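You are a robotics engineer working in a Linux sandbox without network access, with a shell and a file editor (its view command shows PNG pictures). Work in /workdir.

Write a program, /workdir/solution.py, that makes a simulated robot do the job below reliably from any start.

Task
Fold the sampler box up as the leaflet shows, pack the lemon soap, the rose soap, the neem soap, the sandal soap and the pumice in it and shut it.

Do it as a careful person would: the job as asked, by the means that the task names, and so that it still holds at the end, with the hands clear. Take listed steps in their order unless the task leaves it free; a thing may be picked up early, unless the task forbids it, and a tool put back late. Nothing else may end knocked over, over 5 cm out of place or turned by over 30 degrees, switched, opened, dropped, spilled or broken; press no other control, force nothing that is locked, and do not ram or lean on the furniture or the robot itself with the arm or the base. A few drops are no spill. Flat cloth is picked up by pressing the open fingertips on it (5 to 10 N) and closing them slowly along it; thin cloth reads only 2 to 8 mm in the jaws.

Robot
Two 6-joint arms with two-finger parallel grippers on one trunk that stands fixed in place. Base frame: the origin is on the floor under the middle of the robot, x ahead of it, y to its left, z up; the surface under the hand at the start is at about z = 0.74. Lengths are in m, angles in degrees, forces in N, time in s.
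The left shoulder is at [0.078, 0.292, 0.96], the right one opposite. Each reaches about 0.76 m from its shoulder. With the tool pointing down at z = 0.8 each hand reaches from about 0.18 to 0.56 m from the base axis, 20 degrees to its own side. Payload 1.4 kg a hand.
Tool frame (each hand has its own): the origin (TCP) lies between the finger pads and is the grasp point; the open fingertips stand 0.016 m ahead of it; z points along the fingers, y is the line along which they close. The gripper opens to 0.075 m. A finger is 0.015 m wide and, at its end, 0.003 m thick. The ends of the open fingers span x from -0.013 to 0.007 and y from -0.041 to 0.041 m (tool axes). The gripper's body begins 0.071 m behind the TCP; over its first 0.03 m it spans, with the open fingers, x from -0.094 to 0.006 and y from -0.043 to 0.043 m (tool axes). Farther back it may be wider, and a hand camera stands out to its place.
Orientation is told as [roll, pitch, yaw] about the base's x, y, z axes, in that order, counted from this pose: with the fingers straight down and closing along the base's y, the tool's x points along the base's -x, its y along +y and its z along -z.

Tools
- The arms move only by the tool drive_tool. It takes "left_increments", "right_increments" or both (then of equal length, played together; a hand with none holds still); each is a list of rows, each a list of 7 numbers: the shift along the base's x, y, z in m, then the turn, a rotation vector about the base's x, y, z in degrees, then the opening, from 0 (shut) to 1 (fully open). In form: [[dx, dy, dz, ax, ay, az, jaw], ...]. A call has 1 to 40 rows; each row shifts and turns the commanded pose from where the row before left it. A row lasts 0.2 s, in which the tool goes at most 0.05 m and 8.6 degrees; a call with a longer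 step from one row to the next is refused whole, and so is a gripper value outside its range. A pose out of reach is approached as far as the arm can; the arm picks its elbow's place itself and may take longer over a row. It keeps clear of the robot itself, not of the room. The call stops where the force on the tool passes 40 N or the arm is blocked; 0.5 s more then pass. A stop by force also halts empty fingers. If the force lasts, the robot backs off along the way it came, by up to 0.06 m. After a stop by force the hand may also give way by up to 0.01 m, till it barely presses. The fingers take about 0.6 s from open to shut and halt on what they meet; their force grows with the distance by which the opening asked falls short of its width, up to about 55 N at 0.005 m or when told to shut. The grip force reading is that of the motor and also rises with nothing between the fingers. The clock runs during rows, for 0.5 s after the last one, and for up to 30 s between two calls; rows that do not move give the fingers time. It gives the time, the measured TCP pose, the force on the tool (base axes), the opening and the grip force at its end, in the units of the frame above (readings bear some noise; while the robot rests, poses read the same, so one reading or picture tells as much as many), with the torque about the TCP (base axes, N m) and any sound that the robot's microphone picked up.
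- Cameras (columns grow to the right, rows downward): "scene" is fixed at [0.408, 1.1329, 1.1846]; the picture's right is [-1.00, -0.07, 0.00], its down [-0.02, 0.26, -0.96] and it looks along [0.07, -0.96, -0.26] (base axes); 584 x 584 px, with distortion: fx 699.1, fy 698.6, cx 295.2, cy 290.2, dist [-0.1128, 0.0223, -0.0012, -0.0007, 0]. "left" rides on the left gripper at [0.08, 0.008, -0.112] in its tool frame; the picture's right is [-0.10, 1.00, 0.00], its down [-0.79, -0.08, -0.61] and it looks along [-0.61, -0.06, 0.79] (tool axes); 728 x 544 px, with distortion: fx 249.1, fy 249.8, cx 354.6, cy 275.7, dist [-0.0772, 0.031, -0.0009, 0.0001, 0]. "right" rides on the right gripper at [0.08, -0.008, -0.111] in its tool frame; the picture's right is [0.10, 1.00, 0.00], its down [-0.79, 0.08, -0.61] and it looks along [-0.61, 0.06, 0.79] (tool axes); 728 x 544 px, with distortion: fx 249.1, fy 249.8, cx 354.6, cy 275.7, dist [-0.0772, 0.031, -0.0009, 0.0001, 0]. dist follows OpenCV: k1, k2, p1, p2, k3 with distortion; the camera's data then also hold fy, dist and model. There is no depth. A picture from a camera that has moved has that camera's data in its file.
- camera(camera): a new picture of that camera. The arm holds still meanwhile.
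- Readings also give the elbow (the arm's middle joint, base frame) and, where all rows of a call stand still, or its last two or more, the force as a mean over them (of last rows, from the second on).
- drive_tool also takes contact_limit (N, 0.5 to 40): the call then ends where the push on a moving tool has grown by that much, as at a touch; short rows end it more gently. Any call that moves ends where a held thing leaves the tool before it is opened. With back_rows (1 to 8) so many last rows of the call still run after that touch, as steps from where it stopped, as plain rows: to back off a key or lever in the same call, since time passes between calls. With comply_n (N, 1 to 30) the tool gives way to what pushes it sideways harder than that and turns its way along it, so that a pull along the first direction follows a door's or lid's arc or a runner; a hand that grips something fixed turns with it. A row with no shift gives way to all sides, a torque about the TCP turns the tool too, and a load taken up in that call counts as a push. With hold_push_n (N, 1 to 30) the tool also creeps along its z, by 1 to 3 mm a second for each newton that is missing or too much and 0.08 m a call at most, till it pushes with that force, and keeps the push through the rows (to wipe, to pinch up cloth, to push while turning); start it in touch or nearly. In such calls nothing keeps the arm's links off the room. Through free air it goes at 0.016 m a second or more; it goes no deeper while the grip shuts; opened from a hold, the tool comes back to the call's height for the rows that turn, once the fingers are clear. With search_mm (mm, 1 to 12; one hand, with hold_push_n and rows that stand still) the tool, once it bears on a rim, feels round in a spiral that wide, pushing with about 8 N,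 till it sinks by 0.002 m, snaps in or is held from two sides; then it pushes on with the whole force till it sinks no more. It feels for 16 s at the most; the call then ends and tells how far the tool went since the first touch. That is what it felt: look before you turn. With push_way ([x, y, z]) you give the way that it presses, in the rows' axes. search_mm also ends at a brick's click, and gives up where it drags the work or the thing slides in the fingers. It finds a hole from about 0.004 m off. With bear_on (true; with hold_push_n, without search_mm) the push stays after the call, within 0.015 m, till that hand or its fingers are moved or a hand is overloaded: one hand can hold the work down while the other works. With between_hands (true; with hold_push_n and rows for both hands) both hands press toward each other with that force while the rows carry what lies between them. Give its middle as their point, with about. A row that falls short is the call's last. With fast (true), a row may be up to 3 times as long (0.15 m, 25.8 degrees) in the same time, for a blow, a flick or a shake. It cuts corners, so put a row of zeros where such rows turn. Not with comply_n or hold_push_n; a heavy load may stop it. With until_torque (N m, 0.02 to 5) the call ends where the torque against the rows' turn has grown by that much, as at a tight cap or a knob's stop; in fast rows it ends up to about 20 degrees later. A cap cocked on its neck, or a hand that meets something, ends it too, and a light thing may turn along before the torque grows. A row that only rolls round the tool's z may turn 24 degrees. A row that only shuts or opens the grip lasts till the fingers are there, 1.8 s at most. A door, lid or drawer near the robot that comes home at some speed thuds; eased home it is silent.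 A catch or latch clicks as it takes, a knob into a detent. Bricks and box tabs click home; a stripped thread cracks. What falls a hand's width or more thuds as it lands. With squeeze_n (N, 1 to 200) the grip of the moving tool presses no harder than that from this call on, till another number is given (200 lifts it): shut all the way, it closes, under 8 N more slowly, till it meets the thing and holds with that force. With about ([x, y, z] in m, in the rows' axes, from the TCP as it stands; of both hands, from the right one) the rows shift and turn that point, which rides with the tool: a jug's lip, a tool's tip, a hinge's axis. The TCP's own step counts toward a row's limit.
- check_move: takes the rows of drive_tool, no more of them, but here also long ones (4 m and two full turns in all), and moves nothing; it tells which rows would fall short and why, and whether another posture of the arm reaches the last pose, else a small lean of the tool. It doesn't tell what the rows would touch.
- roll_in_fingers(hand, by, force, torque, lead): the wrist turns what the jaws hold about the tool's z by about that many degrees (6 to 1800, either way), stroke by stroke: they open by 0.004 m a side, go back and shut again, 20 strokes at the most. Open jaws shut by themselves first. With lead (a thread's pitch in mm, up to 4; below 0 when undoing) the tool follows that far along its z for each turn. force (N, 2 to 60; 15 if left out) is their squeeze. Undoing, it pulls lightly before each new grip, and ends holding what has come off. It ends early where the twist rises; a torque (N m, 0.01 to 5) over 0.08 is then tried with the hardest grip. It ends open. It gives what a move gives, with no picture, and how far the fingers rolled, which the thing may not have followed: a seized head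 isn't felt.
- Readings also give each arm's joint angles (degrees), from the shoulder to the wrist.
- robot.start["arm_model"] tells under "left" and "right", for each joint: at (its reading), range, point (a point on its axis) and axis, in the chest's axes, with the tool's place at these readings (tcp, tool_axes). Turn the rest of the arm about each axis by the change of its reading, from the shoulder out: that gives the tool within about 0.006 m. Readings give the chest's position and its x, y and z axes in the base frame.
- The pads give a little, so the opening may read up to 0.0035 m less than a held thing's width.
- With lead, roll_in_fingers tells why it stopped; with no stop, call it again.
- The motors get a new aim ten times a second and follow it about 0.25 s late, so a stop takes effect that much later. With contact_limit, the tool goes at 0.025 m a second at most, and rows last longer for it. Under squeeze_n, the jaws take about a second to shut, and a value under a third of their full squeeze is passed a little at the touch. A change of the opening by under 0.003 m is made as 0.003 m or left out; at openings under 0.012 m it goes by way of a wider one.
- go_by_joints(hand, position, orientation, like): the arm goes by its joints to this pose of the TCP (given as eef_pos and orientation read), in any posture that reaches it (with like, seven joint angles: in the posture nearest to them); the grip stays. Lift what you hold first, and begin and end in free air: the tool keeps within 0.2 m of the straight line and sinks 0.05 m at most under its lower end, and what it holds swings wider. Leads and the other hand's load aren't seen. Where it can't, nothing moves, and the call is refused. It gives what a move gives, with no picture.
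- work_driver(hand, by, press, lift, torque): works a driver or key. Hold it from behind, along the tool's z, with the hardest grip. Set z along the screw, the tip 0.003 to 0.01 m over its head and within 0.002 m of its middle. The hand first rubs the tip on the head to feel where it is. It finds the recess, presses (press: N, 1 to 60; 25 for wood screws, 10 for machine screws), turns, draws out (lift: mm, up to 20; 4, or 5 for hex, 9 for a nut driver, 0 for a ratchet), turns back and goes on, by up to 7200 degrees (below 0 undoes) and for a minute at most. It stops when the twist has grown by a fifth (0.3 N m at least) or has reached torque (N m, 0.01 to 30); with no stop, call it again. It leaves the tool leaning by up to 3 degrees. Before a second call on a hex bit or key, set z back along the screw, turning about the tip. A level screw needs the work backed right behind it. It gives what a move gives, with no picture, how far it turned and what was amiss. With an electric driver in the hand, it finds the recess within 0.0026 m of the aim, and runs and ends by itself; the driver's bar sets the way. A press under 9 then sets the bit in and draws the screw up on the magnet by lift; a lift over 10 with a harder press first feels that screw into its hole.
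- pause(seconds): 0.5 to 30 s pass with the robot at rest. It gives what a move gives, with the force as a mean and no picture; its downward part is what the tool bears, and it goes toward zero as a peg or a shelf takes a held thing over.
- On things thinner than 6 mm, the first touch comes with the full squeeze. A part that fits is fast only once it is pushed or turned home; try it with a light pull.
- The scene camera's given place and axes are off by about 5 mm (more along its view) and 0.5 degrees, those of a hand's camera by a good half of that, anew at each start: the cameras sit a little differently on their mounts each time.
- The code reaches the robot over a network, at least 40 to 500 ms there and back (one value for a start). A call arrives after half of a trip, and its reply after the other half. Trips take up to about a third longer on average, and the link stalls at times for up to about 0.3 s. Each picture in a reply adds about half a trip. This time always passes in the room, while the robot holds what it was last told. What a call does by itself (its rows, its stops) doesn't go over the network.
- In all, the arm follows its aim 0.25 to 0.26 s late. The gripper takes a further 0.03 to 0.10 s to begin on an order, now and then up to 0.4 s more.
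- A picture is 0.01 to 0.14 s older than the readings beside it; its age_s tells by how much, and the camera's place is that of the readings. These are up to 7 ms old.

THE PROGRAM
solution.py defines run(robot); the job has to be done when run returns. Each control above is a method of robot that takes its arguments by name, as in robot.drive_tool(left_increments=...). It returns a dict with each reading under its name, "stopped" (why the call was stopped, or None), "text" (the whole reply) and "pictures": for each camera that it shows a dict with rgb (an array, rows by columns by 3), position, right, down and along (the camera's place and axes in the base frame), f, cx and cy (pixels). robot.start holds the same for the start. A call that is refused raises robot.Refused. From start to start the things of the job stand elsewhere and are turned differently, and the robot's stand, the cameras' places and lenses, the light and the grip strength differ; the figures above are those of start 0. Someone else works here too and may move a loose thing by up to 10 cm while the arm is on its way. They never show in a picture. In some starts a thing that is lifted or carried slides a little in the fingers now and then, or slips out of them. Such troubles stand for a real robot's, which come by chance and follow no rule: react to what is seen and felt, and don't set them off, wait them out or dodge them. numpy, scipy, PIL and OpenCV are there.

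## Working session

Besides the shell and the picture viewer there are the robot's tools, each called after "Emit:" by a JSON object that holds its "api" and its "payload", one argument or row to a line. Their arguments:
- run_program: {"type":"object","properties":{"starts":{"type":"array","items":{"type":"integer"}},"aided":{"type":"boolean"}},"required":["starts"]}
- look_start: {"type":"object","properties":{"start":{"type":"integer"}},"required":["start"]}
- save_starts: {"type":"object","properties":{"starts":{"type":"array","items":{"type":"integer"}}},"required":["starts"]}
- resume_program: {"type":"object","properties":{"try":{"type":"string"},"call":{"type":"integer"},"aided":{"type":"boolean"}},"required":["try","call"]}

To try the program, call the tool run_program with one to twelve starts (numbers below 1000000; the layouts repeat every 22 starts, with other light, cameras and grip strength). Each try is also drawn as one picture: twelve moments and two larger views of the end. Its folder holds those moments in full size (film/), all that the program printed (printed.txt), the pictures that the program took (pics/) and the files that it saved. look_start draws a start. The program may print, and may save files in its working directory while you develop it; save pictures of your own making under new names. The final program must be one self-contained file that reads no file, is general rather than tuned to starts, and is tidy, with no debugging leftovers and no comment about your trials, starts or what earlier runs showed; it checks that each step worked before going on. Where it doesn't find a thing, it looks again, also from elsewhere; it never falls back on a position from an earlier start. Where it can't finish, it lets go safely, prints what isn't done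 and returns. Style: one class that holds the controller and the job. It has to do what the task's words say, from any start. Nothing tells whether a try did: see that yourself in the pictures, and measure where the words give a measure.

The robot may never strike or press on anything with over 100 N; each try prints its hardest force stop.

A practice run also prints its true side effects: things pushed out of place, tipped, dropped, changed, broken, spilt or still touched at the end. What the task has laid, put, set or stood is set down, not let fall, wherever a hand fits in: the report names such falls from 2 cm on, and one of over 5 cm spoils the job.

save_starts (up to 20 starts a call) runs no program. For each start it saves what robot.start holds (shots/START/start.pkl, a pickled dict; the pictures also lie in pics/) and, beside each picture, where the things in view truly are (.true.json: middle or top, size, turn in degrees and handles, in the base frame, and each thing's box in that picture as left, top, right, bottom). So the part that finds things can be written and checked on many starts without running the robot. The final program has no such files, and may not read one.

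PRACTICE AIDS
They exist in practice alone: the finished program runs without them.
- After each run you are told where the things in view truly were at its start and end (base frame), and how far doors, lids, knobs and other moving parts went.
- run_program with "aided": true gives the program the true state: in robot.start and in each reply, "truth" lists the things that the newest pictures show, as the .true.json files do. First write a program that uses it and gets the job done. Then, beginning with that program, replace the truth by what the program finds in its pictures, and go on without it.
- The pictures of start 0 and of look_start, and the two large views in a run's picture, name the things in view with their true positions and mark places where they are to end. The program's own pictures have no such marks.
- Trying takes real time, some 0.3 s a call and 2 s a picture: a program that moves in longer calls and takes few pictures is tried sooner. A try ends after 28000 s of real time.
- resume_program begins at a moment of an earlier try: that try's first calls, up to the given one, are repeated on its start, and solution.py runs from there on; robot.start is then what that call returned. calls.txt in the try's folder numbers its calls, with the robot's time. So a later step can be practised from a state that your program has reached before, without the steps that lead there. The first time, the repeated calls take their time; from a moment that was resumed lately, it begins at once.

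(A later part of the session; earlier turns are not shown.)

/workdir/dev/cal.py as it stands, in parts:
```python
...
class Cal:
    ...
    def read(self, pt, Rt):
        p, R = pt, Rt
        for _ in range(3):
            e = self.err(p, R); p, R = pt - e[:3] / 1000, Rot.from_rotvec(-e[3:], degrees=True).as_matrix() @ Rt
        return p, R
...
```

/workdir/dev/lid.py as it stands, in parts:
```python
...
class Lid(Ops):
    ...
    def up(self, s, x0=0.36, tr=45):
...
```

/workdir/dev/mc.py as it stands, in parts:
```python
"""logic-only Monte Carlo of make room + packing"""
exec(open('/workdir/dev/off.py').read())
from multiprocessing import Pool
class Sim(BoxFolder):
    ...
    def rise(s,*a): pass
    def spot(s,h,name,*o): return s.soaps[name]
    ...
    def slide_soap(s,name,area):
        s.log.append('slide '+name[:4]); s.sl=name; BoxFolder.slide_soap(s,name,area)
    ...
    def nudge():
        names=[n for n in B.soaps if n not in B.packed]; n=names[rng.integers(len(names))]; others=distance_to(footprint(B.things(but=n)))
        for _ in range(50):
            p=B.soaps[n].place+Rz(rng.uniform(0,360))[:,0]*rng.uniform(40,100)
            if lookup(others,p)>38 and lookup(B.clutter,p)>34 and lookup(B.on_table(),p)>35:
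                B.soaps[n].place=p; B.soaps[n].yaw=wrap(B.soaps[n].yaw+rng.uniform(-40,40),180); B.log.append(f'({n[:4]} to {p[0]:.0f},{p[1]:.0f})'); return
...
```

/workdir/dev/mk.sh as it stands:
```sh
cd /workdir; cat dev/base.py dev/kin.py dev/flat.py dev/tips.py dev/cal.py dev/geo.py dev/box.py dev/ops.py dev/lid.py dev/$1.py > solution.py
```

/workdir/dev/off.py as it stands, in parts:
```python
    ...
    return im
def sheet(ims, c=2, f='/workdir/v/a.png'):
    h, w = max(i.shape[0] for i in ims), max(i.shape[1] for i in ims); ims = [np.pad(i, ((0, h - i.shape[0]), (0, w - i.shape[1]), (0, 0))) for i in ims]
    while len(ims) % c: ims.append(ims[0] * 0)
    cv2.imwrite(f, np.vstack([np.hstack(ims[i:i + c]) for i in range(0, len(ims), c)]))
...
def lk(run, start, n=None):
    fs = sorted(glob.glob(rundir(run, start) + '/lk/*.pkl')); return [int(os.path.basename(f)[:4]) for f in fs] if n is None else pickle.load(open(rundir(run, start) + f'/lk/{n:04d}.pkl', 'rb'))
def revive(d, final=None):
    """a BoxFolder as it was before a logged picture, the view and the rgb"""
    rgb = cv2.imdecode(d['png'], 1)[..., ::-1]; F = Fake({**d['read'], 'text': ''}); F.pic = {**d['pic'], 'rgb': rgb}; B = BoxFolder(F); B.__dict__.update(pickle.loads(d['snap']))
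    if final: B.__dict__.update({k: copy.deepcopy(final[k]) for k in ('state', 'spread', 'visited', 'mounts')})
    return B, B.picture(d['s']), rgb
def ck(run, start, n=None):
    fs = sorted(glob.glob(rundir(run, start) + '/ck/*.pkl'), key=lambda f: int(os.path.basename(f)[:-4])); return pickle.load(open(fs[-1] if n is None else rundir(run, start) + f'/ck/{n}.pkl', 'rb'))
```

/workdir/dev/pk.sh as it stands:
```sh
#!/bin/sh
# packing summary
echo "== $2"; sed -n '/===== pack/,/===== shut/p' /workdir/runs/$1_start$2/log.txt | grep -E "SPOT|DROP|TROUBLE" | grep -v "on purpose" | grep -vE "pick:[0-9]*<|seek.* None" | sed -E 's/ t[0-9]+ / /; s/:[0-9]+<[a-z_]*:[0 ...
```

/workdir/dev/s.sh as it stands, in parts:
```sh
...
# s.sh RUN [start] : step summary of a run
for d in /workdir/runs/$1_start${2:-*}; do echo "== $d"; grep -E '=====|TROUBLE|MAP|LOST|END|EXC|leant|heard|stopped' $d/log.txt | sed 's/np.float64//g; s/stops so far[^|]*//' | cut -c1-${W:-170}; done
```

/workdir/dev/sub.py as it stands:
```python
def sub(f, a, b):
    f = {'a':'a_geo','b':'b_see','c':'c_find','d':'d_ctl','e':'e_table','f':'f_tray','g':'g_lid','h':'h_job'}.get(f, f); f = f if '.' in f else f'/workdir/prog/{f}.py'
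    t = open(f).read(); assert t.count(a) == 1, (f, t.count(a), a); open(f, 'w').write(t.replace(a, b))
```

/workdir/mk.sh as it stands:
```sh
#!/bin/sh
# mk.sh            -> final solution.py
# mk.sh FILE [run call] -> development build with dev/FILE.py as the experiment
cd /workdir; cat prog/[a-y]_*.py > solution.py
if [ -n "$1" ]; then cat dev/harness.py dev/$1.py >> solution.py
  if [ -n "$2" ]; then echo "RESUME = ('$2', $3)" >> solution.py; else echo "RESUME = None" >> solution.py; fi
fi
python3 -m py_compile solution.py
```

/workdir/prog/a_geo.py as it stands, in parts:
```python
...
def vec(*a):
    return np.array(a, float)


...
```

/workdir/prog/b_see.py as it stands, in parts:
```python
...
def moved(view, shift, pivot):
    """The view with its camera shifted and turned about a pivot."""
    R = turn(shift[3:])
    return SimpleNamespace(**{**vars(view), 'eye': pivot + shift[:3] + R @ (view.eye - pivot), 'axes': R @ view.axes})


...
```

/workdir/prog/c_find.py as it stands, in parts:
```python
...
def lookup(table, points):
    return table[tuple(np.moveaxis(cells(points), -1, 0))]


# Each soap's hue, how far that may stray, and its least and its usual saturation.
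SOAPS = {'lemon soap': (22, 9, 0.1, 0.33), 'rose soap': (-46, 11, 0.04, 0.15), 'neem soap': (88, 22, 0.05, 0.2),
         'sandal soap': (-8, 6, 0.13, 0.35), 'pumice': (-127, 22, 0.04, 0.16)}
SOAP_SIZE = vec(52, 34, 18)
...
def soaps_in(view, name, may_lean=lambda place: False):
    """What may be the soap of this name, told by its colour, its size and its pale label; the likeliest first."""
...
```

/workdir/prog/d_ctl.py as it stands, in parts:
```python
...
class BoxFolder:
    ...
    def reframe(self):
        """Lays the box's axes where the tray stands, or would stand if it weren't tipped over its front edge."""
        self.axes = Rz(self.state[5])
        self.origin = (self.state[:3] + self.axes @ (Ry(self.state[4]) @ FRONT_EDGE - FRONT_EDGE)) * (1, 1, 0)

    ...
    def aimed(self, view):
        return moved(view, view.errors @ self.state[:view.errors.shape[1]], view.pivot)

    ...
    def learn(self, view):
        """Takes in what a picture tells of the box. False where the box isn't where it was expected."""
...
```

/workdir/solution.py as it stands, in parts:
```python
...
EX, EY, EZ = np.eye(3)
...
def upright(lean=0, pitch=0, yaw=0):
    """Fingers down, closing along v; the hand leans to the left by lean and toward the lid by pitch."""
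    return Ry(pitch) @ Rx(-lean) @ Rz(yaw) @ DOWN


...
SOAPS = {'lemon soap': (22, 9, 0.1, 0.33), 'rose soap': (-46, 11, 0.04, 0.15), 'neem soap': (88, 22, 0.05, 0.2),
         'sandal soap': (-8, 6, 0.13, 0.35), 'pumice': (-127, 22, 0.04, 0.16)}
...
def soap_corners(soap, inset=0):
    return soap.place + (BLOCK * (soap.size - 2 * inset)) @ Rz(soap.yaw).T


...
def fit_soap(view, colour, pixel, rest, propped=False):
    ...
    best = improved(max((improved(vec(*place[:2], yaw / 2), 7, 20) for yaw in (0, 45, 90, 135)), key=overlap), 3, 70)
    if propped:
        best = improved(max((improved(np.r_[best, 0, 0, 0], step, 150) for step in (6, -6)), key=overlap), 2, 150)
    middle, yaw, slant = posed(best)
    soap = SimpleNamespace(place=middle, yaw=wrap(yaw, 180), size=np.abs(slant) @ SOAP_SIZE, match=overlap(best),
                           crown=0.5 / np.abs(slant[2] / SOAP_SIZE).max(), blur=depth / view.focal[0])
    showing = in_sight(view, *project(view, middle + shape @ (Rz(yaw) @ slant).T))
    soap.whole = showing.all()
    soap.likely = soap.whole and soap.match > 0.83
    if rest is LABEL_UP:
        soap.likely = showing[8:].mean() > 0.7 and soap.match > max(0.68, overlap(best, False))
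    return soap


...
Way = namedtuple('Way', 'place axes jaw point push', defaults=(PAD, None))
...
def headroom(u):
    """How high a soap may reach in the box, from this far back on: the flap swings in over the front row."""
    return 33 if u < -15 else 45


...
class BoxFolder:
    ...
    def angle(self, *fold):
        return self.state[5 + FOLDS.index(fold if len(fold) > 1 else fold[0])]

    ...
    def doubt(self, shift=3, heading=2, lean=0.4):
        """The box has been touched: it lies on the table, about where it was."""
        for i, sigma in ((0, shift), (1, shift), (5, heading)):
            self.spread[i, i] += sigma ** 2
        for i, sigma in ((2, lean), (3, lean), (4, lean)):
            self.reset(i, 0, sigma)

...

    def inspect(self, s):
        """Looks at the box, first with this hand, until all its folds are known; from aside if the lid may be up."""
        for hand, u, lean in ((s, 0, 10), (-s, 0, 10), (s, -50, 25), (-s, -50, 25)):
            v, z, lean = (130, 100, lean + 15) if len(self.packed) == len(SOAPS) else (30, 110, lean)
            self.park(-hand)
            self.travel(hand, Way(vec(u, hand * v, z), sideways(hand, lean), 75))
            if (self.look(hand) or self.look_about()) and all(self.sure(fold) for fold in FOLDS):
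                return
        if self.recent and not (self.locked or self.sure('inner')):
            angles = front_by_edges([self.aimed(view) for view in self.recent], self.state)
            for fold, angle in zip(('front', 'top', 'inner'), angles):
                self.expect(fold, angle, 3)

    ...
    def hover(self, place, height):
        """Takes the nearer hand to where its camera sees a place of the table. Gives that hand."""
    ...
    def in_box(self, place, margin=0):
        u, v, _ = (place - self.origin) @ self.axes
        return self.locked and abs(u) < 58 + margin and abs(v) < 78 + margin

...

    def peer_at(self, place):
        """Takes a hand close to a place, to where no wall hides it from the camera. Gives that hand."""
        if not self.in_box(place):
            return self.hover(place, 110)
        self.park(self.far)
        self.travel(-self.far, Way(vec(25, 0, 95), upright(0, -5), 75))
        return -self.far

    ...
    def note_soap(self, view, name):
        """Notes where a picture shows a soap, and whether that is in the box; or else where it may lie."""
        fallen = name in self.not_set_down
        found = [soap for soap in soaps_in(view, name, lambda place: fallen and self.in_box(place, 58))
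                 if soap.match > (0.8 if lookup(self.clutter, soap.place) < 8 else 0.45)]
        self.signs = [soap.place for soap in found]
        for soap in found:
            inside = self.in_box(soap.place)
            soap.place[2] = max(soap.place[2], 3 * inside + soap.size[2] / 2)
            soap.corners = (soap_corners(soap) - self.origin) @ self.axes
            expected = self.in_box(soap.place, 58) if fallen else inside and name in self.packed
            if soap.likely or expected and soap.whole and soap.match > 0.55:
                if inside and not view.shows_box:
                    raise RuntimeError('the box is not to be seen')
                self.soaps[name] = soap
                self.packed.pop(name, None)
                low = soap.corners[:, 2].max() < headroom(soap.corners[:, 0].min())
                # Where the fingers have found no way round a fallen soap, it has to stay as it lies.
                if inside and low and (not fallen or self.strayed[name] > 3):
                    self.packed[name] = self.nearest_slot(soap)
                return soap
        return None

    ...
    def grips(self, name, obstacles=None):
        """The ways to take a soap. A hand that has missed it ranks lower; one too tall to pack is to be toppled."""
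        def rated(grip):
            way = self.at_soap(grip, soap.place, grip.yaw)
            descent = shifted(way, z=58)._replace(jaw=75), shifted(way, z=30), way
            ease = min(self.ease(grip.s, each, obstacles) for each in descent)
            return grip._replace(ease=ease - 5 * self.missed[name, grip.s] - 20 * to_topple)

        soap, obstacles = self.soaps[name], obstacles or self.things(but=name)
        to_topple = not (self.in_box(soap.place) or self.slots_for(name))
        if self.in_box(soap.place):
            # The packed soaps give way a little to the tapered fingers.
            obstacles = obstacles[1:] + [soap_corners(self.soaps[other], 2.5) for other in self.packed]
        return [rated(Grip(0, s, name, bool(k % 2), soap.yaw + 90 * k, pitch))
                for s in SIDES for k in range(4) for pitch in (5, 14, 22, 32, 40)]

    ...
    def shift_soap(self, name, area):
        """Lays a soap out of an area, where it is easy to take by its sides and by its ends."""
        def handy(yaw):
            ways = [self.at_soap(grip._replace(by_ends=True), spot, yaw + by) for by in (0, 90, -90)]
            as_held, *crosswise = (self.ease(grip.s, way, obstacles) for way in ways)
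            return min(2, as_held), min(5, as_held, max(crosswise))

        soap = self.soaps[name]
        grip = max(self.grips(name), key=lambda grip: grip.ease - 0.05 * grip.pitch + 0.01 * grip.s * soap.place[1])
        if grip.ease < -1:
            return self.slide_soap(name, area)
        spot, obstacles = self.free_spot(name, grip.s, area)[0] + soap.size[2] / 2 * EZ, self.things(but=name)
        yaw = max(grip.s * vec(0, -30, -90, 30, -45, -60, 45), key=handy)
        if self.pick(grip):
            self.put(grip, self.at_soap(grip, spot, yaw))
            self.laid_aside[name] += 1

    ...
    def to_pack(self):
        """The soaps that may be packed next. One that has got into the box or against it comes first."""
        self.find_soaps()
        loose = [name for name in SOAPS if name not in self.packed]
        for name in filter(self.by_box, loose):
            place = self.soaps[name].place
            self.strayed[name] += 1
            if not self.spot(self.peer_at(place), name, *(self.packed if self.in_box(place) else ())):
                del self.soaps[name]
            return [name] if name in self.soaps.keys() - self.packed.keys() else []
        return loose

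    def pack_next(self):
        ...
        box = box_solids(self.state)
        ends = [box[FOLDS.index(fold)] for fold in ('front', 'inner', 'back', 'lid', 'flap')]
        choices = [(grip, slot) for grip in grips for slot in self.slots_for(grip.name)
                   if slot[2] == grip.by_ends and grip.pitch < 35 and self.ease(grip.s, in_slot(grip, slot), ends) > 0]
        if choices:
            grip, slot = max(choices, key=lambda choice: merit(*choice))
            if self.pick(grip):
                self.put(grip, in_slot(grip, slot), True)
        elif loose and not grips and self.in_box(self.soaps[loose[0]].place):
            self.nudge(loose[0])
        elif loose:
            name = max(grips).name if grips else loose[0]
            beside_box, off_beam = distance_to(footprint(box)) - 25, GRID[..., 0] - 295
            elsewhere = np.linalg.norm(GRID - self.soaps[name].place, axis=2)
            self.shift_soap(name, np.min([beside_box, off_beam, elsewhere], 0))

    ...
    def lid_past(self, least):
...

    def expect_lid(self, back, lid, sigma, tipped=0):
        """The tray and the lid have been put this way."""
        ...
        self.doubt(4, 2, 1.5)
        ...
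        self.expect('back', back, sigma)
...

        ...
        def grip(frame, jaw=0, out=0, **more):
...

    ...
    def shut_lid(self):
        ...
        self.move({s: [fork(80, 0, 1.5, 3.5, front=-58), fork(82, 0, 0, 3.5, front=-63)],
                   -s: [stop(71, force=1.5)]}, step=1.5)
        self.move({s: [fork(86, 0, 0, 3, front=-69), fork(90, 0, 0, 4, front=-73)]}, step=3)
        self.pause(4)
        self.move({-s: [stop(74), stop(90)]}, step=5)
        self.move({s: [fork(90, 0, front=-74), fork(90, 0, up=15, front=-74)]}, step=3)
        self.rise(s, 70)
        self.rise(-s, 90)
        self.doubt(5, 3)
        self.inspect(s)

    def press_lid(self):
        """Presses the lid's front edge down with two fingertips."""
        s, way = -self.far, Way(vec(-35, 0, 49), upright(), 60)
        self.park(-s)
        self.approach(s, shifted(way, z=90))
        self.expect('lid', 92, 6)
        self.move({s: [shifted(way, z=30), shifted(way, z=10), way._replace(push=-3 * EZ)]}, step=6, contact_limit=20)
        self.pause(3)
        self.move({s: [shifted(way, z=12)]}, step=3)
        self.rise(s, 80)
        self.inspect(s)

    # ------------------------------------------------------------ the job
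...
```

```bash
cd /workdir && for s in 300 301 304 307; do sed -n '/===== shut/,$p' runs/134_start$s/log.txt | grep -E "inspect.*LOOK|===== press" | cut -c1-130; done; sed -n '/===== pack/,$p' runs/134_start302/log.txt | sed -n '75,100p' | cut -c1-150; sed -n '/===== pack/,$p' runs/134_start307/log.txt | sed -n '1,12p' | cut -c1-190
```

```text
#552 t1119 inspect:6<shut_lid:77 LOOK left ok 207/240 s7 2.4s [355,-84,5 e-9,-2,+0.1] B87(91) L92 P88(43) wl100 wr100
#551 t1043 inspect:6<shut_lid:77 LOOK left ok 244/268 s18 1.7s [371,-64,1 e-2,-1,-0.9] B88(95) L92(85) P87(54) wl100 wr100
#568 t1083 inspect:6<shut_lid:77 LOOK left ok 239/262 s16 1.5s [351,-65,2 e+11,+5,-1.1] B87(95) L91(85) P88(55) wl100 wr100~
#571 t1082 inspect:6<shut_lid:77 LOOK left ok 215/226 s17 1.5s [402,-36,1 e-2,-3,-0.8] B87(92) L92(88) P88(51) wl97 wr100
#412 t837 TROUBLE RuntimeError('dropped on purpose') 
#413 t839 unpinch:3<let_go:10 l@-26,66,124 w56.4 F-0,-0,-1 [366,-65,-2] B43 wl101 
#414 t843 park:6<inspect:4 l@-96,281,136 w75.0 F-1,-0,-0 [366,-65,-2] wr101 
#415 t845 inspect:5 r@-2,-29,114 w74.6 F-1,-0,0 [366,-65,-2] B43 L13 wr101 
#416 t845 inspect:6 LOOK right ok 230/280 s1 1.4s [366,-65,-2 e+6,+2,-0.5] B43 L13 P57~ wl101~ wr101
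#416 t845 ===== pack the soaps and the pumice [366,-65,-2 e+6,+2,-0.5] B43 L13 P57~ wl101~ wr101
#417 t845 seek:3<find_soaps:3 SPOT neem soap box 182/183 m0.76 [-18. 129.   9.] 14 [52. 34. 18.] true [-26.  41.  30.] -13 t117  [366,-65,-2 e+6,+2,-0
#418 t850 park:6<hover:7 r@-76,-288,138 w74.6 F-1,0,0 [366,-65,-2] wl101 wr101 
#419 t853 hover:8<peer_at:3 l@-42,146,112 w75.0 F-0,-1,-1 [366,-65,-2] B43 L13 wl101 
#420 t853 to_pack:7<pack_next:13 SPOT neem soap box 220/228 None true [-26.  41.  30.] -13 t117  [366,-65,-2 e+6,+3,-0.5] B43 L13 P57~ wl101 wr101~
#420 t853 ===== pack the soaps and the pumice [366,-65,-2 e+6,+3,-0.5] B43 L13 P57~ wl101 wr101~
#421 t853 seek:3<find_soaps:3 SPOT neem soap box 104/104 None true [-26.  41.  30.] -13 t117  [366,-65,-2 e+6,+3,-0.5] B43 L13 P57~ wl101 wr101~
#422 t856 hover:8<seek:3 l@-30,241,211 w75.0 F-1,-1,-0 [366,-65,-2] wl101 wr101 
#423 t856 seek:3<find_soaps:3 SPOT neem soap box 232/241 m0.92 [-12.  21.  12.] -28 [52. 34. 18.] true [-26.  41.  30.] -13 t117  [366,-65,-2 e+6,+3,-
#424 t859 park:6<peer_at:4 l@-95,283,137 w75.0 F1,-1,-0 [366,-65,-2] wl101 wr101 
#425 t863 peer_at:5<to_pack:7 r@24,2,95 w74.6 F-1,-0,-0 [366,-65,-2] B43 L13 
#426 t863 to_pack:7<pack_next:13 SPOT neem soap box 136/136 m0.92 [-28.  42.  20.] -3 [52. 18. 34.] true [-26.  41.  30.] -13 t117  [366,-65,-2 e+7,+3
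#427 t869 park:6<pick:5 r@-77,-287,137 w74.6 F0,1,-1 [366,-65,-2] wl101 wr101 
#428 t870 pick:6<pack_next:21 l@-96,283,136 w26.5 F1,0,-1 [366,-65,-2] wl101 wr101 
#429 t874 pick:6<pack_next:21 l@-29,38,75 w26.5 F-1,2,0 [366,-65,-2] B43 wl101 
#430 t874 pick:7<pack_next:21 LOOK left ok 138/138 s2 0.1s [366,-65,-2 e+7,+3,-0.5] B43 L13~ P57~ wl101 wr101~
#431 t876 servo:2<pick:15 l@-30,38,42 w26.5 F0,0,1 [366,-65,-2] B43 wl101 
#432 t877 servo:5<pick:15 l@-29,42,38 w26.5 F-0,-0,1 [366,-65,-2] B43 wl101 
#433 t879 pick:16<pack_next:21 l@-28,40,17 w26.5 F-1,0,0 [366,-65,-2] B43 wl101 
#434 t881 pick:20<pack_next:21 l@-28,40,17 w17.7 g15 F-0,1,-1 [366,-65,-2] B43 wl101 
#435 t882 pick:25<pack_next:21 l@-28,39,77 w17.7 g15 F-0,-0,-2 [366,-65,-2] B43 wl101 
#355 t686 ===== pack the soaps and the pumice [402,-30,0 e-1,-4,-0.6] B43 L13 P58~ wl100~ wr100
#356 t689 park:6<pick:5 r@-121,-292,133 w74.5 F1,-1,-1 [402,-30,0] wl100 
#357 t693 pick:6<pack_next:21 l@15,193,63 w75.0 F-1,-0,1 [402,-30,0] B43 L13 wl100 
#358 t693 pick:7<pack_next:21 SPOT lemon soap box 207/215 m0.93 [ 15. 192.   9.] -0 [52. 34. 18.] true [ 17. 190.   9.] 0 t0  [402,-30,0 e-1,-4,-0.4] B43 L13 P58~ wl100 wr100~
#359 t694 pick:18<pack_next:21 l@18,194,27 w50.0 F-1,-0,1 [402,-30,0] B43 L13 wl100 
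#360 t695 pick:19<pack_next:21 l@18,194,5 w50.0 F-2,1,1 [402,-30,0] B43 L13 wl100 
#361 t699 pick:20<pack_next:21 l@19,195,5 w0.0 g10 F-1,-0,0 [402,-30,0] B43 L13 wl100 
#361 t699 TROUBLE RuntimeError('the fingers missed the lemon soap') 
#362 t701 unpinch:3<let_go:10 l@0,194,57 w12.0 F2,-1,-0 [402,-30,0] B43 L13 wl100 
#363 t704 park:6<inspect:4 l@-120,281,138 w75.0 F-0,1,-1 [402,-30,0] wl100 
#364 t707 inspect:5 r@-1,-30,111 w74.5 F-1,-1,0 [402,-30,0] B43 L13 wr100 
#365 t707 inspect:6 LOOK right ok 246/281 s9 1.4s [402,-30,0 e-1,-4,-0.4] B43 L13(16) P58~ wl100~ wr100
```

```bash
cd /workdir && cat > /tmp/b5.py <<'E'
exec(open('/workdir/dev/off.py').read())
def show(run,S,n,name):
    d=lk(run,S,n); B,view,rgb=revive(d); B.locked=True; c=ck(run,S); B.clutter=c['clutter']
    if B.learn(view): B.reframe()
    a=B.aimed(view)
    for dz in (0,3):
        b=moved(a,vec(0,0,-dz,0,0,0),a.eye)
        print(S,n,dz,[(round(f.match,2),int(f.size[2]),int(lookup(B.clutter,f.place))) for f in soaps_in(b,name)[:5]].__repr__().replace('np.float64',''))
    return rgb
for n in (426,442,445,456): show(134,302,n,'neem soap')
for n in (427,440,454): show(134,306,n,'lemon soap')
for S,n,nm in ((192,379,'lemon soap'),(192,558,'neem soap'),(192,597,'pumice'),(201,430,'rose soap')): show(133,S,n,nm)
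rgb=show(134,305,377,'sandal soap'); cv2.imwrite('/workdir/v/a.png',rgb[...,::-1])
E
python3 /tmp/b5.py; sh dev/pk.sh 134 302 | sed -n '25,44p'; sh dev/pk.sh 134 301 | head -30
```

```text
302 426 0 [((0.92), 34, 380), ((0.91), 34, 380), ((0.8), 52, 384), ((0.78), 18, 376), ((0.76), 52, 380)]
302 426 3 [((0.92), 34, 380), ((0.92), 34, 380), ((0.81), 52, 384), ((0.78), 18, 380), ((0.76), 52, 380)]
302 442 0 [((0.91), 52, 334), ((0.91), 52, 334), ((0.91), 34, 322), ((0.91), 34, 322), ((0.73), 18, 319)]
302 442 3 [((0.9), 34, 326), ((0.9), 34, 322), ((0.9), 52, 338), ((0.9), 52, 334), ((0.72), 18, 323)]
302 445 0 [((0.94), 52, 334), ((0.94), 52, 334), ((0.91), 34, 323), ((0.91), 34, 323), ((0.73), 18, 322)]
302 445 3 [((0.93), 52, 335), ((0.93), 52, 335), ((0.91), 34, 327), ((0.91), 34, 327), ((0.72), 18, 322)]
302 456 0 [((0.92), 52, 335), ((0.92), 52, 335), ((0.9), 34, 323), ((0.9), 34, 323), ((0.73), 18, 323)]
302 456 3 [((0.91), 52, 335), ((0.91), 52, 335), ((0.9), 34, 323), ((0.9), 34, 323), ((0.72), 18, 322)]
306 427 0 [((0.88), 52, 310), ((0.83), 34, 308), ((0.93), 52, 314), ((0.89), 34, 308), ((0.81), 18, 304)]
306 427 3 [((0.92), 52, 313), ((0.92), 52, 313), ((0.89), 34, 311), ((0.84), 34, 311), ((0.81), 18, 304)]
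306 440 0 [((0.96), 52, 313), ((0.96), 52, 313), ((0.82), 18, 305), ((0.8), 34, 308), ((0.71), 34, 308)]
306 440 3 [((0.96), 52, 313), ((0.96), 52, 313), ((0.81), 18, 308), ((0.8), 34, 308), ((0.8), 34, 309)]
306 454 0 [((0.97), 52, 185), ((0.97), 52, 185), ((0.83), 18, 172), ((0.77), 34, 176), ((0.67), 34, 172)]
306 454 3 [((0.96), 52, 185), ((0.96), 52, 185), ((0.82), 18, 169), ((0.76), 34, 176), ((0.67), 34, 175)]
192 379 0 [((0.97), 52, 384), ((0.97), 52, 384), ((0.89), 18, 377), ((0.82), 34, 380), ((0.82), 34, 381)]
192 379 3 [((0.98), 52, 384), ((0.98), 52, 384), ((0.88), 18, 381), ((0.82), 34, 380), ((0.82), 34, 380)]
192 558 0 [((0.94), 52, 428), ((0.94), 52, 428), ((0.89), 34, 436), ((0.85), 34, 436), ((0.72), 18, 441)]
192 558 3 [((0.93), 52, 428), ((0.92), 52, 428), ((0.89), 34, 432), ((0.85), 34, 432), ((0.72), 18, 440)]
192 597 0 [((0.93), 52, 365), ((0.93), 52, 365), ((0.8), 34, 363), ((0.79), 34, 361), ((0.68), 18, 349)]
192 597 3 [((0.92), 52, 369), ((0.92), 52, 369), ((0.79), 34, 367), ((0.77), 34, 361), ((0.66), 18, 349)]
201 430 0 [((0.96), 52, 268), ((0.94), 34, 272), ((0.92), 34, 272), ((0.91), 52, 268), ((0.72), 18, 276)]
201 430 3 [((0.95), 52, 268), ((0.94), 34, 272), ((0.92), 34, 272), ((0.9), 52, 268), ((0.72), 18, 276)]
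305 377 0 [((0.89), 18, 54), ((0.85), 34, 52), ((0.83), 52, 44), ((0.83), 52, 44), ((0.79), 34, 52)]
305 377 3 [((0.68), 18, 0), ((0.67), 34, 0), ((0.67), 18, 0), ((0.67), 34, 0), ((0.62), 52, 0)]
#511 TROUBLE ("stopped in row 6 (right hand): the force on the tool changed by as much as was asked; the comma
#516 to_pack neem m0.94 [24 -4 29] 86 [18 34 52] true [25 -4 20] -2 t90 
#523 TROUBLE ("stopped in row 6 (left hand): the force on the tool changed by as much as was asked; the comman
#529 to_pack neem m0.93 [25 -4 29] 85 [18 34 52] true [27 -3 20] -4 t90 
#535 TROUBLE ("stopped in row 6 (right hand): the force on the tool changed by as much as was asked; the comma
#540 to_pack neem m0.94 [25 -4 29] 84 [18 34 52] true [26 -4 20] -4 t90 
#547 TROUBLE ("stopped in row 7 (left hand): the force on the tool changed by as much as was asked; the comman
#553 to_pack neem m0.94 [25 -4 29] 84 [18 34 52] true [27 -4 20] -4 t90 
#562 nudge rose m0.80 [35 -47 12] -3 true [34 -46 12] -2 t0 (25, -43)
#565 to_pack neem m0.94 [26 -4 29] 84 [18 34 52] true [27 -4 20] -4 t90 
#571 TROUBLE ("stopped in row 6 (right hand): the force on the tool changed by as much as was asked; the comma
#576 to_pack neem m0.93 [24 -4 29] 85 [18 34 52] true [26 -4 20] -4 t90 
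#583 TROUBLE ("stopped in row 6 (left hand): the force on the tool changed by as much as was asked; the comman
#589 to_pack neem m0.93 [24 -4 29] 84 [18 34 52] true [26 -4 20] -4 t90 
#595 TROUBLE ("stopped in row 6 (right hand): the force on the tool changed by as much as was asked; the comma
#600 to_pack neem m0.94 [24 -5 29] 84 [18 34 52] true [25 -4 20] -5 t90 
#607 TROUBLE ("stopped in row 6 (left hand): the force on the tool changed by as much as was asked; the comman
#613 to_pack neem m0.94 [24 -4 29] 84 [18 34 52] true [25 -4 20] -5 t90 
#622 nudge rose m0.80 [35 -47 12] -3 true [34 -46 12] -2 t0 (25, -43)
#625 to_pack neem m0.94 [24 -4 29] 85 [18 34 52] true [25 -4 20] -5 t90 
== 301
#378 DROP lemon [-65 -50 76]
#385 <genexpr> lemon m0.97 [-121 -58 9] 4 true [-68 -51 71] -25 t1 
#398 put rose m0.75 [32 42 12] -2 true [182 -188 9] 24 t0 (25, 43)
#411 put sandal m0.81 [28 -44 12] -1 true [50 -200 9] 31 t0 (25, -43)
#419 TROUBLE ('stopped in row 8 (left hand): the held thing left the tool; the commanded pose is now the measu
#424 seek neem m0.89 [-23 180 9] -40 true [-118 274 9] -2 t0 
#432 TROUBLE ('stopped in row 10 (left hand): the held thing left the tool; the commanded pose is now the meas
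#437 seek neem m0.87 [-18 126 9] -59 true [-118 274 9] -2 t0 
#440 to_pack neem m0.92 [-18 122 9] -53 true [-118 274 9] -2 t0 
#456 put neem m0.77 [29 0 12] -1 true [-118 274 9] -2 t0 (25, 0)
#470 put lemon m0.96 [-25 32 12] 87 true [-27 31 12] 88 t180 (-27, 33)
#476 TROUBLE ('the fingers missed the pumice') 
#491 DROP pumice [-27 -27 76]
#499 seek pumice m0.64 [-26 -33 12] 90 true [-26 -29 12] 88 t0 
#502 to_pack pumice m0.86 [-26 -29 12] 88 true [-26 -29 12] 88 t0 
#517 put pumice m0.85 [-25 -33 12] 88 true [-26 -33 12] 88 t0 (-27, -33)
```

View /workdir/v/a.png

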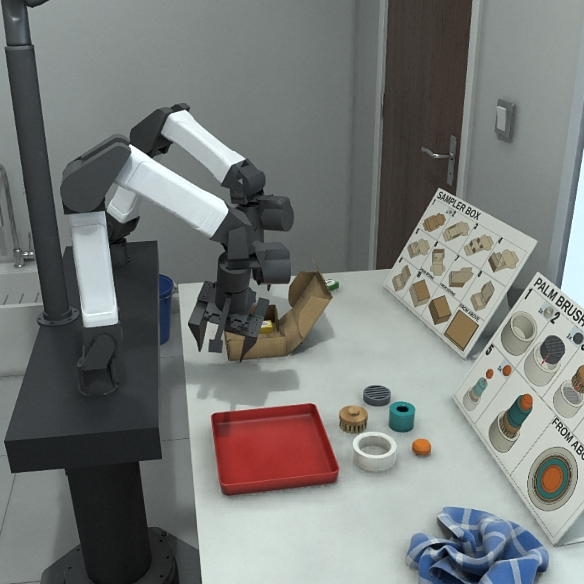

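```bash
cd /workdir && cat > /tmp/ed.py <<'E'
exec(open('/workdir/dev/sub.py').read())
sub('c','''    soap.likely = soap.whole and soap.match > 0.83
''','''    soap.likely = soap.whole and soap.match > 0.83 and depth < 600
''')
sub('e','''    def peer_at(self, place):''','''    def peer_at(self, place, aside=0):''')
sub('e','''            return self.hover(place, 110)''','''            return self.hover(place + aside * EX, 110)''')
sub('e','''Way(vec(25, 0, 95), upright(0, -5), 75))''','''Way(vec(25, aside, 95), upright(0, -5), 75))''')
sub('e','''            if not self.spot(self.peer_at(place), name, *(self.packed if self.in_box(place) else ())):''',
'''            s = self.peer_at(place, (-40, 0, 40)[self.strayed[name] % 3])
            if not self.spot(s, name, *(self.packed if self.in_box(place) else ())):''')
sub('e','''                low = soap.corners[:, 2].max() < headroom(soap.corners[:, 0].min())
                # Where the fingers have found no way round a fallen soap, it has to stay as it lies.
                if inside and low and (not fallen or self.strayed[name] > 3):
''','''                # Where the fingers have found no way round a fallen soap, it has to stay as it lies.
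                highest = 50 if self.strayed[name] > 8 else headroom(soap.corners[:, 0].min())
                if inside and soap.corners[:, 2].max() < highest and (not fallen or self.strayed[name] > 3):
''')
sub('e','''            # The packed soaps give way a little to the tapered fingers.
            obstacles = obstacles[1:] + [soap_corners(self.soaps[other], 2.5) for other in self.packed]
''','''            # The walls and the packed soaps give way a little to the tapered fingers.
            obstacles = [solid + (solid - self.origin) * (0.045, 0.045, 0) for solid in obstacles[1:]]
            obstacles += [soap_corners(self.soaps[other], 2.5) for other in self.packed]
''')
sub('e','''        if grip.ease < -1:
            return self.slide_soap(name, area)
''','''        if grip.ease < -1:
            return self.nudge(name) if self.in_box(soap.place) else self.slide_soap(name, area)
''')
sub('e','''        elif loose and not grips and self.in_box(self.soaps[loose[0]].place):
            self.nudge(loose[0])
''','')
sub('d','''    def inspect(self, s):
        """Looks at the box, first with this hand, until all its folds are known; from aside if the lid may be up."""
        for hand, u, lean in ((s, 0, 10), (-s, 0, 10), (s, -50, 25), (-s, -50, 25)):
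            v, z, lean = (130, 100, lean + 15) if len(self.packed) == len(SOAPS) else (30, 110, lean)
''','''    def inspect(self, s, lid_down=False):
        """Looks at the box, first with this hand, until all its folds are known; from aside if the lid may be up."""
        aside = len(self.packed) == len(SOAPS) and not lid_down
        for hand, u, lean in ((s, 0, 10), (-s, 0, 10), (s, -50, 25), (-s, -50, 25)):
            v, z, lean = (130, 100, lean + 15) if aside else (30, 110, lean)
''')
sub('g','''        self.doubt(5, 3)
        self.inspect(s)
''','''        self.doubt(5, 3)
        self.check_lid(s)

    def check_lid(self, s):
        """Looks from aside whether the lid has sprung up again, then from close above how far it is down."""
        self.inspect(s)
        if self.lid_past(158):
            self.expect_lid(88, self.angle('back') + self.angle('lid') - 88, 8)
            self.inspect(s, True)
''')
sub('h','''        self.rise(s, 80)
        self.inspect(s)
''','''        self.rise(s, 80)
        self.check_lid(s)
''')
E
python3 /tmp/ed.py; (timeout 280 python3 dev/mc.py 0 3 | grep Counter) & (timeout 280 python3 dev/mc3.py 0 3 | grep -E "Counter|FAIL"); wait; sh mk.sh; cp solution.py dev/final_v7.py; awk 'length>120' solution.py | head; wc -l solution.py; python3 -m pyflakes solution.py 2>&1 | head -5
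```

```text
Counter({2: 39, 1: 23, 3: 3, 4: 1}) slides 17
Counter({5: 41, 6: 25}) slides 19
2224 solution.py
python3.13: No module named pyflakes
```

Emit:
{"api": "run_program", "payload": {
  "starts": [202,203,204,205,206,207,208,209,210,211,212,213]
}}

```text
start 202: the program ran to its end; ended at 878 s after 450 calls; force stops 0; side effects: none; picture: runs/135_start202/film.png
truly, at the start (base frame, m): sampler box middle [0.455, 0.081, 0.741], turned -98.0 degrees; lemon soap middle [0.325, 0.27, 0.749], turned 145.0 degrees; sampler box inside top [0.456, 0.081, 0.743], turned -98.0 degrees; rose soap middle [0.357, -0.201, 0.749], turned 89.0 degrees; neem soap middle [0.517, 0.284, 0.749], turned 54.0 degrees; sandal soap middle [0.569, -0.116, 0.749], turned -131.0 degrees; pumice middle [0.61, 0.264, 0.749], turned -76.0 degrees; sampler box right front ear middle [0.35, -0.011, 0.741], turned to -0.0 degrees (shut 90.0, open 0.0); sampler box right side middle [0.44, -0.024, 0.741], turned to -0.0 degrees (shut 90.0, open 0.0); sampler box wall top middle [0.339, 0.097, 0.741], turned to -0.0 degrees (shut 90.0, open 0.0); sampler box front wall middle [0.366, 0.094, 0.741], turned to -0.0 degrees (shut 90.0, open 0.0); sampler box inner wall middle [0.311, 0.101, 0.741], turned to -0.0 degrees (shut 90.0, open 0.0); sampler box right back ear middle [0.528, -0.036, 0.741], turned to 0.0 degrees (shut 90.0, open 0.0); sampler box back wall middle [0.543, 0.069, 0.741], turned to -0.0 degrees (shut 90.0, open 0.0); sampler box left front ear middle [0.38, 0.199, 0.741], turned to -0.0 degrees (shut 90.0, open 0.0); sampler box left side middle [0.469, 0.186, 0.741], turned to -0.0 degrees (shut 90.0, open 0.0)
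truly, at the end (base frame, m): sampler box middle [0.358, 0.051, 0.741], turned -91.0 degrees; rose soap middle [0.381, 0.008, 0.752], turned -1.0 degrees; neem soap middle [0.385, 0.049, 0.752], turned -1.0 degrees; sandal soap middle [0.329, 0.02, 0.752], turned 89.0 degrees; pumice middle [0.334, 0.084, 0.752], turned -92.0 degrees; red tray middle [0.402, -0.38, 0.754], turned -90.0 degrees; sampler box left side middle [0.359, 0.133, 0.766], turned to 90.0 degrees (shut 90.0, open 0.0); sampler box right side middle [0.357, -0.03, 0.766], turned to 90.1 degrees (shut 90.0, open 0.0); sampler box left lid wing middle [0.364, 0.125, 0.772], turned to 99.9 degrees (shut 90.0, open 0.0); sampler box right lid wing middle [0.361, -0.023, 0.772], turned to 100.1 degrees (shut 90.0, open 0.0); sampler box left back ear middle [0.42, 0.104, 0.766], turned to 89.4 degrees (shut 90.0, open 0.0); sampler box wall top middle [0.297, 0.052, 0.791], turned to 80.1 degrees (shut 90.0, open 0.0); sampler box lid flap middle [0.305, 0.052, 0.769], turned to 86.5 degrees (shut 90.0, open 0.0); sampler box inner wall middle [0.3, 0.052, 0.767], turned to 98.9 degrees (shut 90.0, open 0.0); sampler box front wall middle [0.293, 0.052, 0.766], turned to 89.5 degrees (shut 90.0, open 0.0); sampler box lid middle [0.365, 0.051, 0.79], turned to 93.2 degrees (shut 90.0, open 0.0)
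truly, parts that move: sampler box right front ear turns from 90 (shut) to 0 (open) degrees: -0 at the start, -58.1 to 152.3 on the way, 89.6 at the end; sampler box right side turns from 90 (shut) to 0 (open) degrees: -0 at the start, -0 to 154.6 on the way, 90.1 at the end; sampler box wall top turns from 90 (shut) to 0 (open) degrees: -0 at the start, -0 to 97.6 on the way, 80.1 at the end; sampler box front wall turns from 90 (shut) to 0 (open) degrees: -0 at the start, -0.1 to 90.1 on the way, 89.5 at the end; sampler box inner wall turns from 90 (shut) to 0 (open) degrees: -0 at the start, -0 to 110.5 on the way, 98.9 at the end; sampler box right back ear turns from 90 (shut) to 0 (open) degrees: 0 at the start, -58 to 153.5 on the way, 89.4 at the end; sampler box back wall turns from 90 (shut) to 0 (open) degrees: -0 at the start, -0.9 to 90.5 on the way, 87.5 at the end; sampler box left front ear turns from 90 (shut) to 0 (open) degrees: -0 at the start, -53 to 151.9 on the way, 89.6 at the end

start 203: the program ran to its end; ended at 849 s after 437 calls; force stops 0; side effects: none; picture: runs/135_start203/film.png
truly, at the start (base frame, m): sampler box middle [0.314, -0.044, 0.741], turned -85.0 degrees; lemon soap middle [0.5, 0.256, 0.749], turned -23.0 degrees; sampler box inside top [0.315, -0.044, 0.743], turned -85.0 degrees; rose soap middle [0.33, -0.234, 0.749], turned -56.0 degrees; neem soap middle [0.275, 0.207, 0.749], turned -58.0 degrees; sandal soap middle [0.569, -0.26, 0.749], turned -25.0 degrees; pumice middle [0.38, 0.165, 0.749], turned -73.0 degrees; sampler box left side middle [0.305, 0.061, 0.741], turned to -0.0 degrees (shut 90.0, open 0.0); sampler box left back ear middle [0.393, 0.069, 0.741], turned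 to 0.0 degrees (shut 90.0, open 0.0); sampler box left front ear middle [0.215, 0.054, 0.741], turned to -0.0 degrees (shut 90.0, open 0.0); sampler box right side middle [0.322, -0.15, 0.741], turned to -0.0 degrees (shut 90.0, open 0.0); sampler box right front ear middle [0.232, -0.158, 0.741], turned to -0.0 degrees (shut 90.0, open 0.0); sampler box right back ear middle [0.411, -0.143, 0.741], turned to 0.0 degrees (shut 90.0, open 0.0); sampler box back wall middle [0.403, -0.037, 0.741], turned to -0.0 degrees (shut 90.0, open 0.0); sampler box left lid wing middle [0.481, 0.065, 0.741], turned to 0.0 degrees (shut 90.0, open 0.0); sampler box front wall middle [0.225, -0.052, 0.741], turned to -0.0 degrees (shut 90.0, open 0.0)
truly, at the end (base frame, m): sampler box middle [0.344, -0.033, 0.741], turned -85.0 degrees; red tray middle [0.302, -0.48, 0.754], turned -90.0 degrees; bristle head middle [0.465, -0.425, 0.758], turned -90.0 degrees; sampler box left side middle [0.337, 0.049, 0.766], turned to 90.0 degrees (shut 90.0, open 0.0); sampler box right side middle [0.35, -0.114, 0.766], turned to 90.3 degrees (shut 90.0, open 0.0); sampler box left lid wing middle [0.342, 0.041, 0.773], turned to 99.4 degrees (shut 90.0, open 0.0); sampler box right lid wing middle [0.354, -0.106, 0.773], turned to 99.5 degrees (shut 90.0, open 0.0); sampler box left back ear middle [0.4, 0.026, 0.766], turned to 89.4 degrees (shut 90.0, open 0.0); drain grid middle [0.535, -0.345, 0.748], turned -90.0 degrees; sampler box wall top middle [0.282, -0.038, 0.791], turned to 79.9 degrees (shut 90.0, open 0.0); sampler box lid flap middle [0.29, -0.037, 0.771], turned to 87.3 degrees (shut 90.0, open 0.0); sampler box front wall middle [0.279, -0.038, 0.766], turned to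 89.5 degrees (shut 90.0, open 0.0); sampler box inner wall middle [0.286, -0.037, 0.768], turned to 99.1 degrees (shut 90.0, open 0.0); sampler box lid middle [0.351, -0.032, 0.791], turned to 92.4 degrees (shut 90.0, open 0.0); drip dish middle [0.475, -0.53, 0.756], turned -90.0 degrees; soap chamber middle [0.555, -0.44, 0.759], turned -90.0 degrees
truly, parts that move: sampler box left side turns from 90 (shut) to 0 (open) degrees: -0 at the start, -0 to 154.8 on the way, 90 at the end; sampler box left back ear turns from 90 (shut) to 0 (open) degrees: 0 at the start, -58 to 154.2 on the way, 89.4 at the end; sampler box left front ear turns from 90 (shut) to 0 (open) degrees: -0 at the start, -58.9 to 150.4 on the way, 89.6 at the end; sampler box right side turns from 90 (shut) to 0 (open) degrees: -0 at the start, -0 to 153.7 on the way, 90.3 at the end; sampler box right front ear turns from 90 (shut) to 0 (open) degrees: -0 at the start, -55.1 to 152.5 on the way, 89.6 at the end; sampler box right back ear turns from 90 (shut) to 0 (open) degrees: 0 at the start, -55.1 to 154 on the way, 89.4 at the end; sampler box back wall turns from 90 (shut) to 0 (open) degrees: -0 at the start, -0.8 to 90.5 on the way, 87.4 at the end; sampler box left lid wing turns from 90 (shut) to 0 (open) degrees: 0 at the start, -1.4 to 172 on the way, 99.4 at the end
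Trouble while trying to pack the soaps and the pumice: stopped in row 1 (left hand): the held thing left the tool; the commanded pose is now the measured one

start 204: the program ran to its end; ended at 913 s after 420 calls; force stops 0; side effects: none; picture: runs/135_start204/film.png
truly, at the start (base frame, m): sampler box middle [0.381, -0.091, 0.741], turned -105.0 degrees; lemon soap middle [0.229, 0.129, 0.749], turned -110.0 degrees; sampler box inside top [0.383, -0.092, 0.743], turned -105.0 degrees; rose soap middle [0.247, -0.261, 0.749], turned 167.0 degrees; neem soap middle [0.298, 0.153, 0.749], turned 119.0 degrees; sandal soap middle [0.389, -0.365, 0.749], turned 97.0 degrees; pumice middle [0.493, 0.126, 0.749], turned -88.0 degrees; sampler box right side middle [0.353, -0.194, 0.741], turned to -0.0 degrees (shut 90.0, open 0.0); sampler box left front ear middle [0.322, 0.035, 0.741], turned to -0.0 degrees (shut 90.0, open 0.0); sampler box right front ear middle [0.266, -0.17, 0.741], turned to -0.0 degrees (shut 90.0, open 0.0); sampler box left side middle [0.409, 0.011, 0.741], turned to -0.0 degrees (shut 90.0, open 0.0); sampler box right back ear middle [0.438, -0.217, 0.741], turned to 0.0 degrees (shut 90.0, open 0.0); sampler box wall top middle [0.268, -0.06, 0.741], turned to -0.0 degrees (shut 90.0, open 0.0); sampler box front wall middle [0.295, -0.068, 0.741], turned to -0.0 degrees (shut 90.0, open 0.0); sampler box inner wall middle [0.241, -0.053, 0.741], turned to 0.0 degrees (shut 90.0, open 0.0); sampler box back wall middle [0.467, -0.115, 0.741], turned to -0.0 degrees (shut 90.0, open 0.0)
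truly, at the end (base frame, m): red tray middle [0.302, -0.53, 0.754], turned -90.0 degrees; sampler box right side middle [0.368, -0.153, 0.766], turned to 90.5 degrees (shut 90.0, open 0.0); bristle head middle [0.465, -0.475, 0.758], turned -90.0 degrees; sampler box left side middle [0.369, 0.01, 0.766], turned to 90.3 degrees (shut 90.0, open 0.0); sampler box left lid wing middle [0.373, 0.002, 0.771], turned to 100.3 degrees (shut 90.0, open 0.0); drain grid middle [0.535, -0.395, 0.748], turned -90.0 degrees; sampler box wall top middle [0.307, -0.071, 0.791], turned to 80.6 degrees (shut 90.0, open 0.0); sampler box inner wall middle [0.311, -0.071, 0.767], turned to 98.5 degrees (shut 90.0, open 0.0); sampler box front wall middle [0.304, -0.071, 0.766], turned to 89.5 degrees (shut 90.0, open 0.0); sampler box lid flap middle [0.315, -0.071, 0.767], turned to 85.8 degrees (shut 90.0, open 0.0); sampler box lid middle [0.375, -0.072, 0.789], turned to 93.9 degrees (shut 90.0, open 0.0); sampler box left back ear middle [0.43, -0.018, 0.766], turned to 89.5 degrees (shut 90.0, open 0.0); drip dish middle [0.475, -0.58, 0.756], turned -90.0 degrees; soap chamber middle [0.555, -0.49, 0.759], turned -90.0 degrees; sampler box back wall middle [0.434, -0.072, 0.766], turned to 87.6 degrees (shut 90.0, open 0.0); push cap middle [0.565, -0.575, 0.75], turned -90.0 degrees
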